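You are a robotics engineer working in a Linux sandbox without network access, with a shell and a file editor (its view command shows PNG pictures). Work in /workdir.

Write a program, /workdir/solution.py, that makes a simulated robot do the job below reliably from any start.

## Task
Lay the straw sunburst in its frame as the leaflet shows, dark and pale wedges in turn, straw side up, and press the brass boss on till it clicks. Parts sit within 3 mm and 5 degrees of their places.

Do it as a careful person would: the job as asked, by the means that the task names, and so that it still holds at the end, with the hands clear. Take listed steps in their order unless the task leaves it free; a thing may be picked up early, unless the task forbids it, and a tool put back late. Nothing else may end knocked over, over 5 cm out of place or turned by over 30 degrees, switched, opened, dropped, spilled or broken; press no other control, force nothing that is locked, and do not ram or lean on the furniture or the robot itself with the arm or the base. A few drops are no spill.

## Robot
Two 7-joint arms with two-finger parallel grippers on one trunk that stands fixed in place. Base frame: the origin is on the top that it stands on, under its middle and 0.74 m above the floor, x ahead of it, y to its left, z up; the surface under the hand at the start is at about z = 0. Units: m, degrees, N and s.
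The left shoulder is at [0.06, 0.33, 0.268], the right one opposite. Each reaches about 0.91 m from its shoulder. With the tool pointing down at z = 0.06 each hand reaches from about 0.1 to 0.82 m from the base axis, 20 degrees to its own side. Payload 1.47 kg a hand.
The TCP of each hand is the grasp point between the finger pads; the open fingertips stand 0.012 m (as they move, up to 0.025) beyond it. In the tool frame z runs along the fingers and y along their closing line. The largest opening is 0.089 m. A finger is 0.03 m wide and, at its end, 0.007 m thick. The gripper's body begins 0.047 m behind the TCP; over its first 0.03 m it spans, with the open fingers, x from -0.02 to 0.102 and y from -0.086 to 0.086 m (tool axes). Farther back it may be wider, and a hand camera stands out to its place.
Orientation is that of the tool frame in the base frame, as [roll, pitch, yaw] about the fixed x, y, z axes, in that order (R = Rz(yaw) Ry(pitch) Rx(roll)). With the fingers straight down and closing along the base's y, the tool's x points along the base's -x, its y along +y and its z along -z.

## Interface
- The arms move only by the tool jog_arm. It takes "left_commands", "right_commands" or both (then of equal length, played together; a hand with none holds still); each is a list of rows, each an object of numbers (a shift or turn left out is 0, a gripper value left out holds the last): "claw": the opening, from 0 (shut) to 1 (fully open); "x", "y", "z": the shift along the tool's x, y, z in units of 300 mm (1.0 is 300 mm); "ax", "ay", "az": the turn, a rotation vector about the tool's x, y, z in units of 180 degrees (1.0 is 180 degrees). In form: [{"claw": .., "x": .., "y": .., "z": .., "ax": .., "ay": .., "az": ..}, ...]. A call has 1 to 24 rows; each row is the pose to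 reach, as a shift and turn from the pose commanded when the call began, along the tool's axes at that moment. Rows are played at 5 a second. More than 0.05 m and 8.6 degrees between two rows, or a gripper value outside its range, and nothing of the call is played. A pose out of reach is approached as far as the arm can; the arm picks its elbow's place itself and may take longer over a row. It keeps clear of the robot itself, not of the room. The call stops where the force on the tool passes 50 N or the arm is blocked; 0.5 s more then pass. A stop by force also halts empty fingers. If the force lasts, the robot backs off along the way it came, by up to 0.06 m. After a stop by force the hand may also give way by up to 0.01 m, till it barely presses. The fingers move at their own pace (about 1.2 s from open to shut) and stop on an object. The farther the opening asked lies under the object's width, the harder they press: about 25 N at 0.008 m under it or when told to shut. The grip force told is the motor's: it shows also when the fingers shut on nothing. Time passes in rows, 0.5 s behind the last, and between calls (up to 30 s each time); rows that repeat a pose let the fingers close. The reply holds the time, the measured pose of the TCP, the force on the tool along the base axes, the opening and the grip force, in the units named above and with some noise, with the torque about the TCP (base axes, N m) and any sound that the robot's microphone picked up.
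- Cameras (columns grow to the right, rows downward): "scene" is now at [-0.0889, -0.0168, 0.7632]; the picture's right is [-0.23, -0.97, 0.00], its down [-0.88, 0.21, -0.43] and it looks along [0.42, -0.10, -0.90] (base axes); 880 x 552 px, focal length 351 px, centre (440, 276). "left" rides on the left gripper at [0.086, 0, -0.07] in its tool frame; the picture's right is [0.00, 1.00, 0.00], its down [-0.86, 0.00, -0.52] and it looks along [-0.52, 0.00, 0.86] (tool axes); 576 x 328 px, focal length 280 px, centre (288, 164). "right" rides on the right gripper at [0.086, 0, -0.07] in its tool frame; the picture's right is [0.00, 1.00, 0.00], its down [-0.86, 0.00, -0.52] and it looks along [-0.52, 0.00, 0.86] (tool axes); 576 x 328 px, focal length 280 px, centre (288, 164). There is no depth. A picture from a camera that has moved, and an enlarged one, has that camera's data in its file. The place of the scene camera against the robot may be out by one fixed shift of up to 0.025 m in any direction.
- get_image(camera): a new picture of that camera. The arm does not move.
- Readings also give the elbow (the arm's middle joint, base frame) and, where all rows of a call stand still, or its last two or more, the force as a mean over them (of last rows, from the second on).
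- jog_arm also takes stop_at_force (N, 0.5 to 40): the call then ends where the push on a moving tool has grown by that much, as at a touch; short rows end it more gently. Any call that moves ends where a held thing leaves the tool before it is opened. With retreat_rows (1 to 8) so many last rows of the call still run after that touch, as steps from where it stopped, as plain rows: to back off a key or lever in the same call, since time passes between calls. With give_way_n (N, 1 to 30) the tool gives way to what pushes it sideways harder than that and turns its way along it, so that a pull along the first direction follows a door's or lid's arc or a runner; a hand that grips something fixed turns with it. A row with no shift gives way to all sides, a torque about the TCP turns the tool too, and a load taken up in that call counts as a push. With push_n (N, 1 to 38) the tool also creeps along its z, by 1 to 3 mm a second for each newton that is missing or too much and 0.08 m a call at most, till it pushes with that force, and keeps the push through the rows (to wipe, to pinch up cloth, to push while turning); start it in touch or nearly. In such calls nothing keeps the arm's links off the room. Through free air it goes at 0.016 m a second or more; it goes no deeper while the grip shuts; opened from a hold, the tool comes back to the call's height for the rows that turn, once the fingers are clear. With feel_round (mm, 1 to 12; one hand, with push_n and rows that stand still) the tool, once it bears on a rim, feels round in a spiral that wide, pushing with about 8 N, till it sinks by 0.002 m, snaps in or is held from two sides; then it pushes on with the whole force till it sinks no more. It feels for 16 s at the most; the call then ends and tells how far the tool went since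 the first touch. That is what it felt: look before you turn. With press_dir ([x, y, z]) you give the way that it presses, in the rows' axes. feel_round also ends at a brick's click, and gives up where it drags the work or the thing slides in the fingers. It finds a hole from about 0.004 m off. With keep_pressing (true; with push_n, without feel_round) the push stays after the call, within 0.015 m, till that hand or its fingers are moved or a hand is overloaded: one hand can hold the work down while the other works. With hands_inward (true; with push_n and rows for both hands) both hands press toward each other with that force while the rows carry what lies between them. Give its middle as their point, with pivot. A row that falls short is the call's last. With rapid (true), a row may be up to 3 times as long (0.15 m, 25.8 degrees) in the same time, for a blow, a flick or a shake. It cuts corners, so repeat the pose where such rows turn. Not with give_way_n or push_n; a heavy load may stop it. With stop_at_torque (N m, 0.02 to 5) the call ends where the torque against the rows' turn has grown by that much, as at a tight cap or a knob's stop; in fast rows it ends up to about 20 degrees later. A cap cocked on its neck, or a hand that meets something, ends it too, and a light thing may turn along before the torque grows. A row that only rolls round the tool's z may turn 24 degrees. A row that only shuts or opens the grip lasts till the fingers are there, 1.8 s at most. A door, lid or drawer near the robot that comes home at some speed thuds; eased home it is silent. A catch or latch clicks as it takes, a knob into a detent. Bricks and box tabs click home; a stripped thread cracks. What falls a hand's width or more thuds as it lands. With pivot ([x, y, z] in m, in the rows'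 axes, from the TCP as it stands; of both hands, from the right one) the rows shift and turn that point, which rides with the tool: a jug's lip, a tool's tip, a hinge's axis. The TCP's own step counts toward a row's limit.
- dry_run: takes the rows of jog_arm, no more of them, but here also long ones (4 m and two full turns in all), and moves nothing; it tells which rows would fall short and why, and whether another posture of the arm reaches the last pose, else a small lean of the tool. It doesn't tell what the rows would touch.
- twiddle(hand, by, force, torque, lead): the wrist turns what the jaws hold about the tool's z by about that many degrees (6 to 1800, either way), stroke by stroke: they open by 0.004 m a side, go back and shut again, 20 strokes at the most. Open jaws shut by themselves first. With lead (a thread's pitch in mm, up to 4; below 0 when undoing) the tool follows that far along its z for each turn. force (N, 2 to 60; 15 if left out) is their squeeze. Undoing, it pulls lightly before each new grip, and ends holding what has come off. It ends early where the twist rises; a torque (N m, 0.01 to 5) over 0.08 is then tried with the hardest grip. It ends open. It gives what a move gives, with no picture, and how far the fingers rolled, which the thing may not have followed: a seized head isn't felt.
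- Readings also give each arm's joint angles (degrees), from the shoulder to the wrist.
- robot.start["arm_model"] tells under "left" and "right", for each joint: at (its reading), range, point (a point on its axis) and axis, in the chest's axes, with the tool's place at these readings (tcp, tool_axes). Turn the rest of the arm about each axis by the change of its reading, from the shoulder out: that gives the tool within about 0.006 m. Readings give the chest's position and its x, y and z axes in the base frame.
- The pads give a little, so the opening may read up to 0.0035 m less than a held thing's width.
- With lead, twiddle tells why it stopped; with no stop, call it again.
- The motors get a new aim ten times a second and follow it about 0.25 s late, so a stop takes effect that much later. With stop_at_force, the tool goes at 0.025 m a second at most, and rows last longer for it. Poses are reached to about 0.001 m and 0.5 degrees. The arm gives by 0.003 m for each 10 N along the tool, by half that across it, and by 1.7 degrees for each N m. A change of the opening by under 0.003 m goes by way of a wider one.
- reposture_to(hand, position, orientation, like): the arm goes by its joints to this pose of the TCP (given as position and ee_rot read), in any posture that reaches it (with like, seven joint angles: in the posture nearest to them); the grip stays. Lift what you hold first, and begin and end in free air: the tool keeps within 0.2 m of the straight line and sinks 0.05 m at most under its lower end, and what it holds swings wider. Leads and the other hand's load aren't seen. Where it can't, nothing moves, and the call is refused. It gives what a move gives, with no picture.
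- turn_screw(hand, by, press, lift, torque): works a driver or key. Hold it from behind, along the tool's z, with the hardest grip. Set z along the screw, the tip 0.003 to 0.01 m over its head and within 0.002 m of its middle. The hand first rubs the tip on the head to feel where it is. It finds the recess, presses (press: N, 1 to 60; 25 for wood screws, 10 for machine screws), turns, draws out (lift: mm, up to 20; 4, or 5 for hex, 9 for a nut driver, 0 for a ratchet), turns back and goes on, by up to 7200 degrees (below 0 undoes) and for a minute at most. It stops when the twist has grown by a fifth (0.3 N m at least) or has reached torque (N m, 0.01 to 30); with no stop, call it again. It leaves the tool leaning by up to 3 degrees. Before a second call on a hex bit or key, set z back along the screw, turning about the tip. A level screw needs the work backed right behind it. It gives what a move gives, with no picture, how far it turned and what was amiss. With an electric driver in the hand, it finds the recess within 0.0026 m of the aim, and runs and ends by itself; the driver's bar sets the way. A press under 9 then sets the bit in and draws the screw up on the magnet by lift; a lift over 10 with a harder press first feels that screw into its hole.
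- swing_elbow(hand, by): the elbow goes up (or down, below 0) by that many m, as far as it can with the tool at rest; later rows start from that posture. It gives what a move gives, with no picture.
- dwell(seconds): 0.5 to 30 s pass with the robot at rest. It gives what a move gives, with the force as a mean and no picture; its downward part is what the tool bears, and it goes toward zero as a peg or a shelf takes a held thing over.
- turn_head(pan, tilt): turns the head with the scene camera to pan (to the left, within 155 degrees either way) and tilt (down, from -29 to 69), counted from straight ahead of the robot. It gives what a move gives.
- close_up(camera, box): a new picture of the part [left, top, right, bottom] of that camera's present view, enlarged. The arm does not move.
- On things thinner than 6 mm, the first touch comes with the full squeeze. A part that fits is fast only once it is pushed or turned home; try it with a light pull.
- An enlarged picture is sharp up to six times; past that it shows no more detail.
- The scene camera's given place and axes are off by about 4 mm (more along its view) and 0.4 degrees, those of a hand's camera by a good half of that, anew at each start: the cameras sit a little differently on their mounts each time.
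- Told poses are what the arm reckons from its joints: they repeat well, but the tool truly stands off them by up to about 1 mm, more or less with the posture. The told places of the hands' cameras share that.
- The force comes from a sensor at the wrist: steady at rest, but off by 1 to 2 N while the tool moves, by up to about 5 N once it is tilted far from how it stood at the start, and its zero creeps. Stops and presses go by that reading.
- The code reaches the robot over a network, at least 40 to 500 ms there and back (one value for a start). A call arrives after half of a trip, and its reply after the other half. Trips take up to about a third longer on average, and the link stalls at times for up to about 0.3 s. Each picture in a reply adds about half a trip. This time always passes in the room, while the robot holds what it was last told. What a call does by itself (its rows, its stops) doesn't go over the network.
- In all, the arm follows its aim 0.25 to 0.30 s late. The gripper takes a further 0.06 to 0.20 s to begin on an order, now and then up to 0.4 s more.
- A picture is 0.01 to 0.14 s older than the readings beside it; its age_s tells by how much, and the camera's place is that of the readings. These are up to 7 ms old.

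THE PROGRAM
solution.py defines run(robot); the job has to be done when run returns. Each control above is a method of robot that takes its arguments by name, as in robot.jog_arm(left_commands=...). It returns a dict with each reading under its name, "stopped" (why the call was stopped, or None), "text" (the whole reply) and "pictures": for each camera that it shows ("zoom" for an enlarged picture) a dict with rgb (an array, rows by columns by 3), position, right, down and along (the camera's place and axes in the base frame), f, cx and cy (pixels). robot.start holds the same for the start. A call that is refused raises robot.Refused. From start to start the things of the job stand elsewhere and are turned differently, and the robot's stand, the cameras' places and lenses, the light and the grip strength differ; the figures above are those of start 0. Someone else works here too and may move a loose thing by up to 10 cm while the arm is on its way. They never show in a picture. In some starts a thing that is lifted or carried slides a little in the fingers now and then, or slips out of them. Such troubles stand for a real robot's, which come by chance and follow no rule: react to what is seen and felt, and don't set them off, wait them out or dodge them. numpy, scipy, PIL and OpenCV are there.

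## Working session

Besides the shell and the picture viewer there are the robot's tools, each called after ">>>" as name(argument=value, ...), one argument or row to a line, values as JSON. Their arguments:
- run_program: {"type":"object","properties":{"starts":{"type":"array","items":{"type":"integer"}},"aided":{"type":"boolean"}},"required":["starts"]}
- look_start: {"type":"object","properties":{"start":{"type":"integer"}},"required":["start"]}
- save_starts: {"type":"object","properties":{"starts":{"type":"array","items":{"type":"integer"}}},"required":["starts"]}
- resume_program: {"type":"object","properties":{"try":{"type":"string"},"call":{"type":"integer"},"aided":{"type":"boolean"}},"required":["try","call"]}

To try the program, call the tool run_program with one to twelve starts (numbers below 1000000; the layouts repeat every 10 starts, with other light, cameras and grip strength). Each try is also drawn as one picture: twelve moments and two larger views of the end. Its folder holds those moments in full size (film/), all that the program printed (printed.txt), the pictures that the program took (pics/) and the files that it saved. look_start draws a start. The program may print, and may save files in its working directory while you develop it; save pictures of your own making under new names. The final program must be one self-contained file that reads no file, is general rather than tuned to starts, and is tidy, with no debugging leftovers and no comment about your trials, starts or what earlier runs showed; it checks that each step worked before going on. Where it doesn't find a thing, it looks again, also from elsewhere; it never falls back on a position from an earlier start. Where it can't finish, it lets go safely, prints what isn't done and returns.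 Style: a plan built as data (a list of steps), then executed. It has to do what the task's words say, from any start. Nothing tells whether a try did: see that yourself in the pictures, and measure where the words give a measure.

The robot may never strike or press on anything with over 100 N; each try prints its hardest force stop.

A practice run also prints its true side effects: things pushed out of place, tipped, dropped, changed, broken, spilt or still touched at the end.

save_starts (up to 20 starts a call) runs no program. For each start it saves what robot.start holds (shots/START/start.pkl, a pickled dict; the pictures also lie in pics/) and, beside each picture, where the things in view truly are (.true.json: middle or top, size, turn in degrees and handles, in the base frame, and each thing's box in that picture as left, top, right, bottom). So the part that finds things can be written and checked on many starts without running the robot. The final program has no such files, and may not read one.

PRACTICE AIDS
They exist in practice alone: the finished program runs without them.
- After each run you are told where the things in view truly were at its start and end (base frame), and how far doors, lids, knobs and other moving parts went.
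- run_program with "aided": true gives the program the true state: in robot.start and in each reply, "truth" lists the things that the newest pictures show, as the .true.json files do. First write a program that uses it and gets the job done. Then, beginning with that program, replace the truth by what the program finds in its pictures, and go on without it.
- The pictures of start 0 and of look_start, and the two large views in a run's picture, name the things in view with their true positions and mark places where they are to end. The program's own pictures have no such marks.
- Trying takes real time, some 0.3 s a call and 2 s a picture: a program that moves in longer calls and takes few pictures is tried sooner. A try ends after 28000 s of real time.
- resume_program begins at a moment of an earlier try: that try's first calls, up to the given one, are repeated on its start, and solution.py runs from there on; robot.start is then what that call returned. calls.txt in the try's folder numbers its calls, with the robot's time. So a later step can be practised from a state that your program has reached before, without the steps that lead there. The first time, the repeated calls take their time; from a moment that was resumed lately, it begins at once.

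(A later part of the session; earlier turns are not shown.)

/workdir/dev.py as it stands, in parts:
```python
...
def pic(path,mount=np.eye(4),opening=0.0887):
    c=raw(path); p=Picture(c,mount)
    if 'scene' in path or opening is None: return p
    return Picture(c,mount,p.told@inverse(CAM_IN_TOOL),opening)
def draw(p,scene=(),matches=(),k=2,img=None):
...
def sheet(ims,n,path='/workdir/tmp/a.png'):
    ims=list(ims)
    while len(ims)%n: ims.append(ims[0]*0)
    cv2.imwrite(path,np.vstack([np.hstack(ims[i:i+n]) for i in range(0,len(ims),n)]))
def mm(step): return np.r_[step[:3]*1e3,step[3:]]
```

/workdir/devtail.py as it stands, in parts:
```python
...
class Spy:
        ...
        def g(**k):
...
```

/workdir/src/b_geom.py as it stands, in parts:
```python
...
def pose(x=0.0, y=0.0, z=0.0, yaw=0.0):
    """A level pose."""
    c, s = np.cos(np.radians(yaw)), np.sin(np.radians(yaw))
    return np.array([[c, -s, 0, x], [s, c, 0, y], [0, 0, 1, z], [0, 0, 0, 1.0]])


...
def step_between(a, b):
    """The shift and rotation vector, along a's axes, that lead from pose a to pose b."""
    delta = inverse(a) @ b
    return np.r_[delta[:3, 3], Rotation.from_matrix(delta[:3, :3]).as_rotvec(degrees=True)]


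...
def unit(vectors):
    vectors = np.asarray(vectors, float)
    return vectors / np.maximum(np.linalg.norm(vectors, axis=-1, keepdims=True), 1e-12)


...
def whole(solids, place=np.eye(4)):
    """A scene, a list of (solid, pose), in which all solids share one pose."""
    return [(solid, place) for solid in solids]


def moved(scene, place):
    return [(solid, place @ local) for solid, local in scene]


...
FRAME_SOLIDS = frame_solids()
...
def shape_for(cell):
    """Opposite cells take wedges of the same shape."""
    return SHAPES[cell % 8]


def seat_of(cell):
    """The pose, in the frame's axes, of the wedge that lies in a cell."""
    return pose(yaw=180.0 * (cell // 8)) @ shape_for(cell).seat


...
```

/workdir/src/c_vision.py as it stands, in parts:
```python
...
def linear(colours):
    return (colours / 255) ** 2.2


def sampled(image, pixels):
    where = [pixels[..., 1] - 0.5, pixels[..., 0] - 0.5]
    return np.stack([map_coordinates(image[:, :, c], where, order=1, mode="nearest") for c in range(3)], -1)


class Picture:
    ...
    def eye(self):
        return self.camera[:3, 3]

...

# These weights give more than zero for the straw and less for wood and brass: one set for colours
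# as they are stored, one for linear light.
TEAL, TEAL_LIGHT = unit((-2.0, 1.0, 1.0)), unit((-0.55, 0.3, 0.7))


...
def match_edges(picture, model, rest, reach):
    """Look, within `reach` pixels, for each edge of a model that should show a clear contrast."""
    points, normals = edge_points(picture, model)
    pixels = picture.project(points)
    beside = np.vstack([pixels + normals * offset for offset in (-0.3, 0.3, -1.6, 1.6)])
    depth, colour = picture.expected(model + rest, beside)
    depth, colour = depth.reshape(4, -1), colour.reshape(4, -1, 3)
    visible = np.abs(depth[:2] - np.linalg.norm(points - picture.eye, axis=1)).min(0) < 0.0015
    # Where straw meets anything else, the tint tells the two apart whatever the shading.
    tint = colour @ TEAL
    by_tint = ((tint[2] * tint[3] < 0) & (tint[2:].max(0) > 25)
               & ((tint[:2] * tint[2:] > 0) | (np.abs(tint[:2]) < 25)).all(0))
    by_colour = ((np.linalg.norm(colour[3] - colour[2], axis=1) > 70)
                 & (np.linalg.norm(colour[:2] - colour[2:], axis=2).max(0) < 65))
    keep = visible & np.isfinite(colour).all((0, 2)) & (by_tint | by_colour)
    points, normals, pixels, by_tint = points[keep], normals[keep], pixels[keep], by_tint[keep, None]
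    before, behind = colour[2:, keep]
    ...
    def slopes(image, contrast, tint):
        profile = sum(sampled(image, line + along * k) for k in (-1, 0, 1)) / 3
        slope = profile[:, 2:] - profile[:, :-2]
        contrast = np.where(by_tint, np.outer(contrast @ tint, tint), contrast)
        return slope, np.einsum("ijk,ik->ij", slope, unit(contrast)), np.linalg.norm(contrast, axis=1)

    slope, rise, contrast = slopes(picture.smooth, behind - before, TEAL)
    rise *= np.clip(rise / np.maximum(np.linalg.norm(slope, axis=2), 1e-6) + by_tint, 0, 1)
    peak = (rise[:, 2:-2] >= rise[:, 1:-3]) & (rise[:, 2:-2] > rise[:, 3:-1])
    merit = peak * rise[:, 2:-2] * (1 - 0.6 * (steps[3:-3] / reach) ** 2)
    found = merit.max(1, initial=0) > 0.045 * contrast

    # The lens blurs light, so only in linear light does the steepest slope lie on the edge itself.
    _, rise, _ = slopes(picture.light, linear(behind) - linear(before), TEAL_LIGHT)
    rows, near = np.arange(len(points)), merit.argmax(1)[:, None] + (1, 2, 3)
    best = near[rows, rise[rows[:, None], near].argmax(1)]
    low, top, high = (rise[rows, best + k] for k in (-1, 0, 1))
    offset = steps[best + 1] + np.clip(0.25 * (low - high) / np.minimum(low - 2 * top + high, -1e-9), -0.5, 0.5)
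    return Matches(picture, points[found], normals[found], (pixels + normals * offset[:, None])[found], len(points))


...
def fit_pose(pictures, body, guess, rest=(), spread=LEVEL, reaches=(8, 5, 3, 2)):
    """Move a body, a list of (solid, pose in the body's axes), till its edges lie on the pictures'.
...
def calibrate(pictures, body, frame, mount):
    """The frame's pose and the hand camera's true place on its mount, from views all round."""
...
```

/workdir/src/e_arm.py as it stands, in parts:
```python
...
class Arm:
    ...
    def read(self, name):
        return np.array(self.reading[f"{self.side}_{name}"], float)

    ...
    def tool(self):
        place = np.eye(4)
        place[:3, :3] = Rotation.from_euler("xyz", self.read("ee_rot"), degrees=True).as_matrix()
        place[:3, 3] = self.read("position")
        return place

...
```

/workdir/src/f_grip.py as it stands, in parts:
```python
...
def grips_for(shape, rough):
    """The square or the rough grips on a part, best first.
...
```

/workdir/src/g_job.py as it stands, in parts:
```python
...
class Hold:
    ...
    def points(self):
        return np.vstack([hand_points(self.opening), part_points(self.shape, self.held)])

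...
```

View /workdir/tmp/a.png

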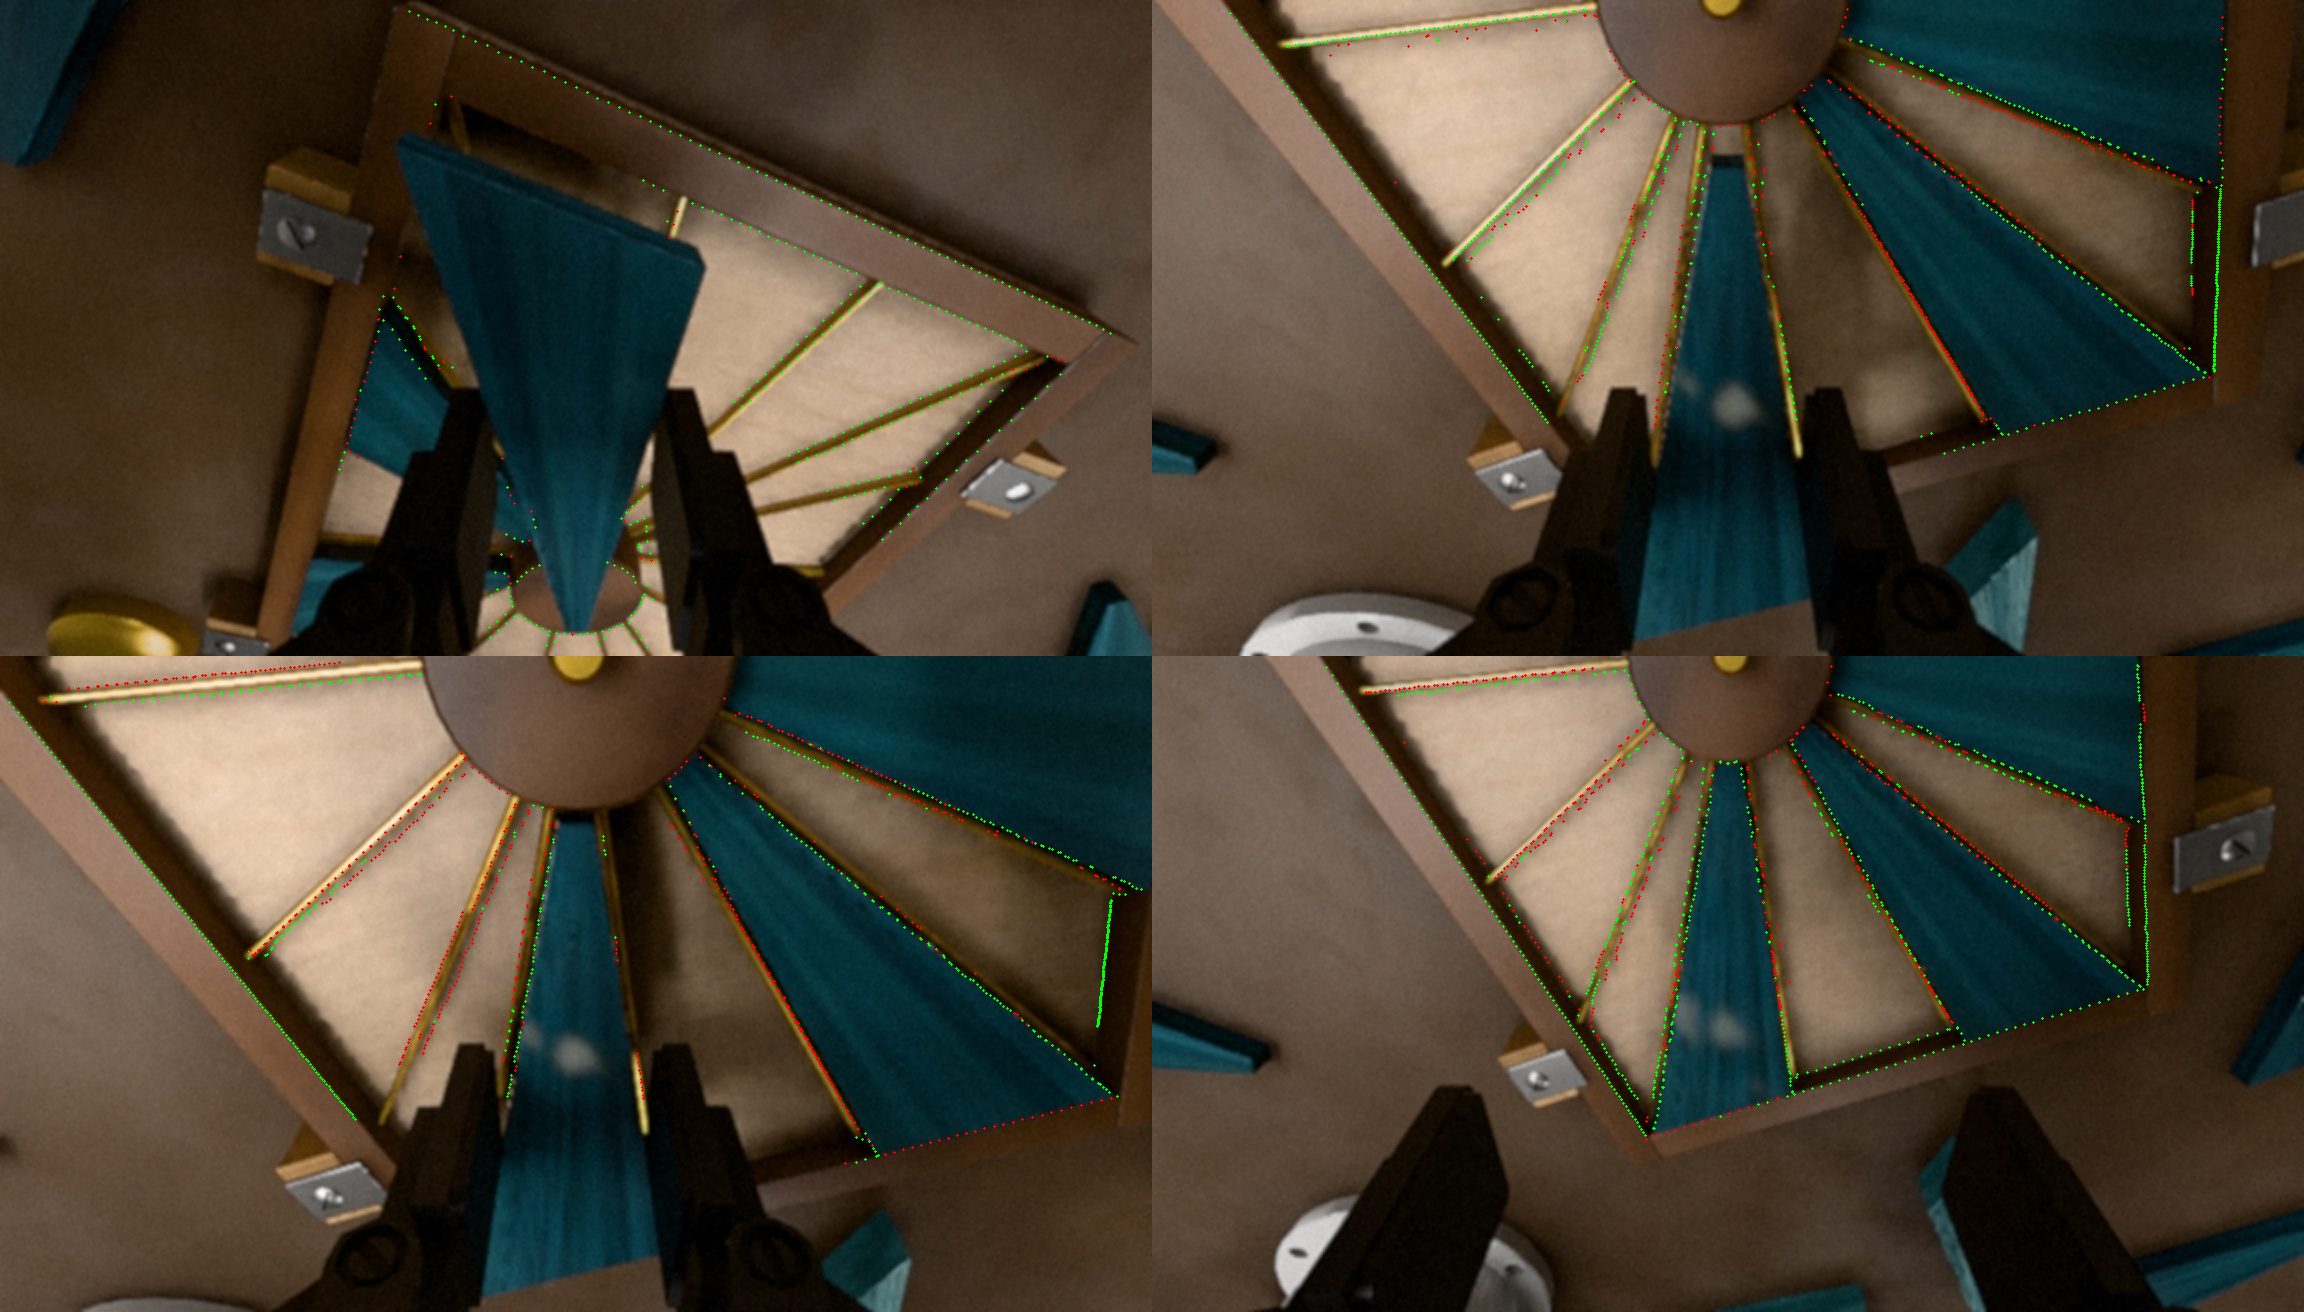

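```bash
cd /workdir && cp src/c_vision.py tmp/c_vision_old.py && python - <<'EOF'
def sub(path, old, new):
    s=open(path).read()
    assert s.count(old)==1, (path, s.count(old), old[:60])
    open(path,'w').write(s.replace(old,new))
V='src/c_vision.py'
sub(V,'''# These weights give more than zero for the straw and less for wood and brass: one set for colours
# as they are stored, one for linear light.
TEAL, TEAL_LIGHT = unit((-2.0, 1.0, 1.0)), unit((-0.55, 0.3, 0.7))
''','''# Colour weights that tell straw and brass from wood whatever the shading: one set for colours as
# they are stored, one for linear light.
TEAL, TEAL_LIGHT = unit((-2.0, 1.0, 1.0)), unit((-0.55, 0.3, 0.7))
YELLOW, YELLOW_LIGHT = unit((0.0, 0.78, -1.0)), unit((0.0, 0.58, -1.0))
''')
s=open(V).read()
a=s.index('    # Where straw meets anything else'); b=s.index('    peak = (rise')
s=s[:a]+'''    teal, brass = colour @ TEAL, colour @ YELLOW > 30
    by_teal = ((teal[2] * teal[3] < 0) & (teal[2:].max(0) > 25)
               & ((teal[:2] * teal[2:] > 0) | (np.abs(teal[:2]) < 25)).all(0))
    by_yellow = (brass[2] != brass[3]) & (brass[:2] == brass[2:]).all(0)
    by_colour = ((np.linalg.norm(colour[3] - colour[2], axis=1) > 70)
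                 & (np.linalg.norm(colour[:2] - colour[2:], axis=2).max(0) < 65) & ~brass.any(0))
    keep = visible & np.isfinite(colour).all((0, 2)) & (by_teal | by_yellow | by_colour)
    points, normals, pixels, (before, behind) = points[keep], normals[keep], pixels[keep], colour[2:, keep]
    by_teal, by_tint = by_teal[keep, None], (by_teal | by_yellow)[keep, None]

    steps = np.arange(-reach - 1.5, reach + 1.51, 0.5)
    line = pixels[:, None] + normals[:, None] * steps[:, None]
    along = normals[:, None, ::-1] * (1.5, -1.5)

    def slopes(image, contrast, tint):
        profile = sum(sampled(image, line + along * k) for k in (-1, 0, 1)) / 3
        slope = profile[:, 2:] - profile[:, :-2]
        contrast = np.where(by_tint, (contrast * tint).sum(1, keepdims=True) * tint, contrast)
        return slope, np.einsum("ijk,ik->ij", slope, unit(contrast)), np.linalg.norm(contrast, axis=1)

    slope, rise, contrast = slopes(picture.smooth, behind - before, np.where(by_teal, TEAL, YELLOW))
    rise *= np.clip(rise / np.maximum(np.linalg.norm(slope, axis=2), 1e-6) + by_tint, 0, 1)
'''+s[b:]
s=s.replace("linear(behind) - linear(before), TEAL_LIGHT)","linear(behind) - linear(before), np.where(by_teal, TEAL_LIGHT, YELLOW_LIGHT))")
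open(V,'w').write(s)
EOF
cat > t7.py <<'EOF'
from dev import *
R='runs/013_start0/pics/'
M={}
for side,ns in (('left',('017','020','022','025')),('right',('032','035','038','040'))):
    ps=[pic(f'{R}{n}_{side}.png') for n in ns]
    fit,mount=calibrate(ps,whole(FRAME_SOLIDS),pose(.301,-.14),np.eye(4)); M[side]=(fit.place,mount)
    print(side,fit.support,fit.count,mm(step_between(np.eye(4),fit.place)),mm(step_between(np.eye(4),mount)))
ims=[]
for n,op,cells,held in (('072_right',.0275,(),(1,0)),('078_right',.0275,(),(1,0)),('087_right',.0887,(1,),None),('116_right',.0288,(1,),(15,0)),('122_right',.0288,(1,),(15,0)),('133_right',.0887,(1,15),None),('164_left',.0347,(1,15),(13,0)),('169_left',.0347,(1,15),(13,0)),('192_left',.0328,(1,15,13),(11,180)),('198_left',.0328,(1,15,13),(11,180)),('207_left',.0887,(1,15,13,11),None)):
    F,mount=M[n[4:]]
    p=pic(f'{R}{n}.png',mount,op)
    body=whole(FRAME_SOLIDS)+[(shape_for(c).solid,seat_of(c)) for c in cells]
    rest=[]
    if held:
        sh=shape_for(held[0]); g=min((g for g in grips_for(sh,False) if g.attitude[0]==held[1]),key=lambda g:abs(g.span-op))
        h=fit_pose([p],whole([sh.solid]),p.tool@g.held,moved(body,F),(0.003, 0.001, 0.001, 0.2, 0.8, 3.0)); rest=[(sh.solid,h.place)]
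        print('   held',round(h.support,2),h.count,mm(step_between(p.tool@g.held,h.place)))
    f=fit_pose([p],body,F,rest,(0.002, 0.002, 0.001, 0.05, 0.05, 0.5),(4,3,2)); print(n,round(f.support,2),f.count,mm(step_between(F,f.place)))
    ims.append(draw(p,[],[match_edges(p,moved(body,f.place),rest,3)]+([match_edges(p,rest,moved(body,f.place),3)] if rest else []),k=2))
sheet(ims[-4:],2)
EOF
python t7.py; cp src/c_vision.py tmp/c_new.py; cp tmp/a.png tmp/b.png; cp tmp/c_vision_old.py src/c_vision.py; echo OLD; python t7.py; cp tmp/c_new.py src/c_vision.py
```

```text
left 0.7931760741364785 3766 [ 300.58 -139.41    0.      0.     -0.     -0.16] [ 0.74  0.14  4.77 -0.07 -0.04 -0.03]
right 0.8733347430746458 4130 [ 300.56 -140.22   -0.     -0.     -0.     -0.22] [-0.29  0.85 -0.38  0.   -0.02 -0.01]
   held 0.86 92 [ 1.74  0.12 -0.49  0.04  0.49  0.03]
072_right 0.76 585 [-0.02  0.18 -0.13 -0.   -0.04 -0.03]
   held 0.68 76 [ 1.96  0.05 -0.47  0.03  0.03  0.04]
078_right 0.66 488 [ 0.03  0.26 -0.09 -0.02 -0.06 -0.01]
087_right 0.74 821 [-0.05  0.5  -0.1  -0.02 -0.02 -0.02]
   held 0.86 92 [-1.05 -0.04 -0.1  -0.04  1.01 -0.24]
116_right 0.75 598 [ 0.37  0.11 -0.07 -0.02  0.01  0.06]
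   held 0.7 77 [-0.27  0.07  0.38 -0.01 -0.47  0.  ]
122_right 0.7 492 [ 0.28 -0.08 -0.44 -0.02  0.02  0.03]
133_right 0.75 860 [ 0.04 -0.32 -0.07 -0.03  0.01  0.03]
   held 0.72 102 [-1.34 -0.27 -0.28 -0.01  0.2   0.45]
164_left 0.77 350 [-0.26  0.09 -0.58 -0.01 -0.01  0.02]
   held 0.97 112 [-1.25 -0.29 -0.26  0.   -0.11  0.33]
169_left 0.76 320 [-0.11 -0.03 -0.45 -0.01 -0.01  0.01]
   held 0.78 59 [-1.3   0.77  0.76  0.03 -0.17  0.2 ]
192_left 0.66 1214 [ 0.18 -0.33  0.32 -0.01 -0.05  0.12]
   held 0.89 62 [0.45 0.38 0.15 0.01 0.24 0.01]
198_left 0.64 1197 [ 0.54 -0.42  0.6  -0.01 -0.1  -0.06]
207_left 0.71 1312 [ 0.06 -0.11  0.27 -0.01 -0.01  0.19]
OLD
left 0.8203656462585034 3859 [ 300.83 -139.37    0.      0.     -0.     -0.1 ] [ 0.49  0.46  4.51 -0.01 -0.    0.01]
right 0.8881059150117446 4159 [ 300.72 -140.27   -0.     -0.     -0.     -0.12] [-0.16  0.96 -0.41 -0.   -0.03 -0.07]
   held 0.85 91 [ 1.73 -0.01 -0.3   0.04  0.4   0.05]
072_right 0.8 607 [-0.21  0.14 -0.05 -0.02 -0.02 -0.05]
   held 0.7 76 [ 1.9  -0.05 -0.36  0.03  0.03  0.08]
078_right 0.79 577 [-0.15  0.19 -0.   -0.02 -0.04 -0.05]
087_right 0.84 931 [-0.26  0.44  0.01 -0.02 -0.01 -0.09]
   held 0.85 91 [-1.19 -0.16 -0.14 -0.04  1.1  -0.22]
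116_right 0.78 605 [ 0.08  0.11  0.02 -0.01  0.    0.03]
   held 0.67 75 [-0.4  -0.06  0.38 -0.   -0.4   0.04]
122_right 0.79 563 [ 0.08 -0.03 -0.26 -0.01  0.02  0.02]
133_right 0.83 943 [-0.28 -0.32 -0.01 -0.01  0.01  0.  ]
   held 0.72 102 [-1.41 -0.08 -0.   -0.01  0.16  0.44]
164_left 0.81 363 [-0.17  0.14 -0.31 -0.01  0.01 -0.04]
   held 0.95 114 [-1.32 -0.09  0.02  0.   -0.14  0.33]
169_left 0.78 317 [-0.09  0.06 -0.2  -0.01  0.01 -0.05]
   held 0.79 61 [-1.05  0.5   0.9   0.03 -0.22  0.12]
192_left 0.46 729 [-0.07  0.21  0.7   0.01  0.    0.03]
   held 0.88 66 [0.65 0.19 0.3  0.02 0.24 0.01]
198_left 0.4 626 [-0.01  0.06  0.77 -0.03 -0.11  0.05]
207_left 0.53 787 [-0.4  -0.23  0.47 -0.02 -0.01  0.26]
```

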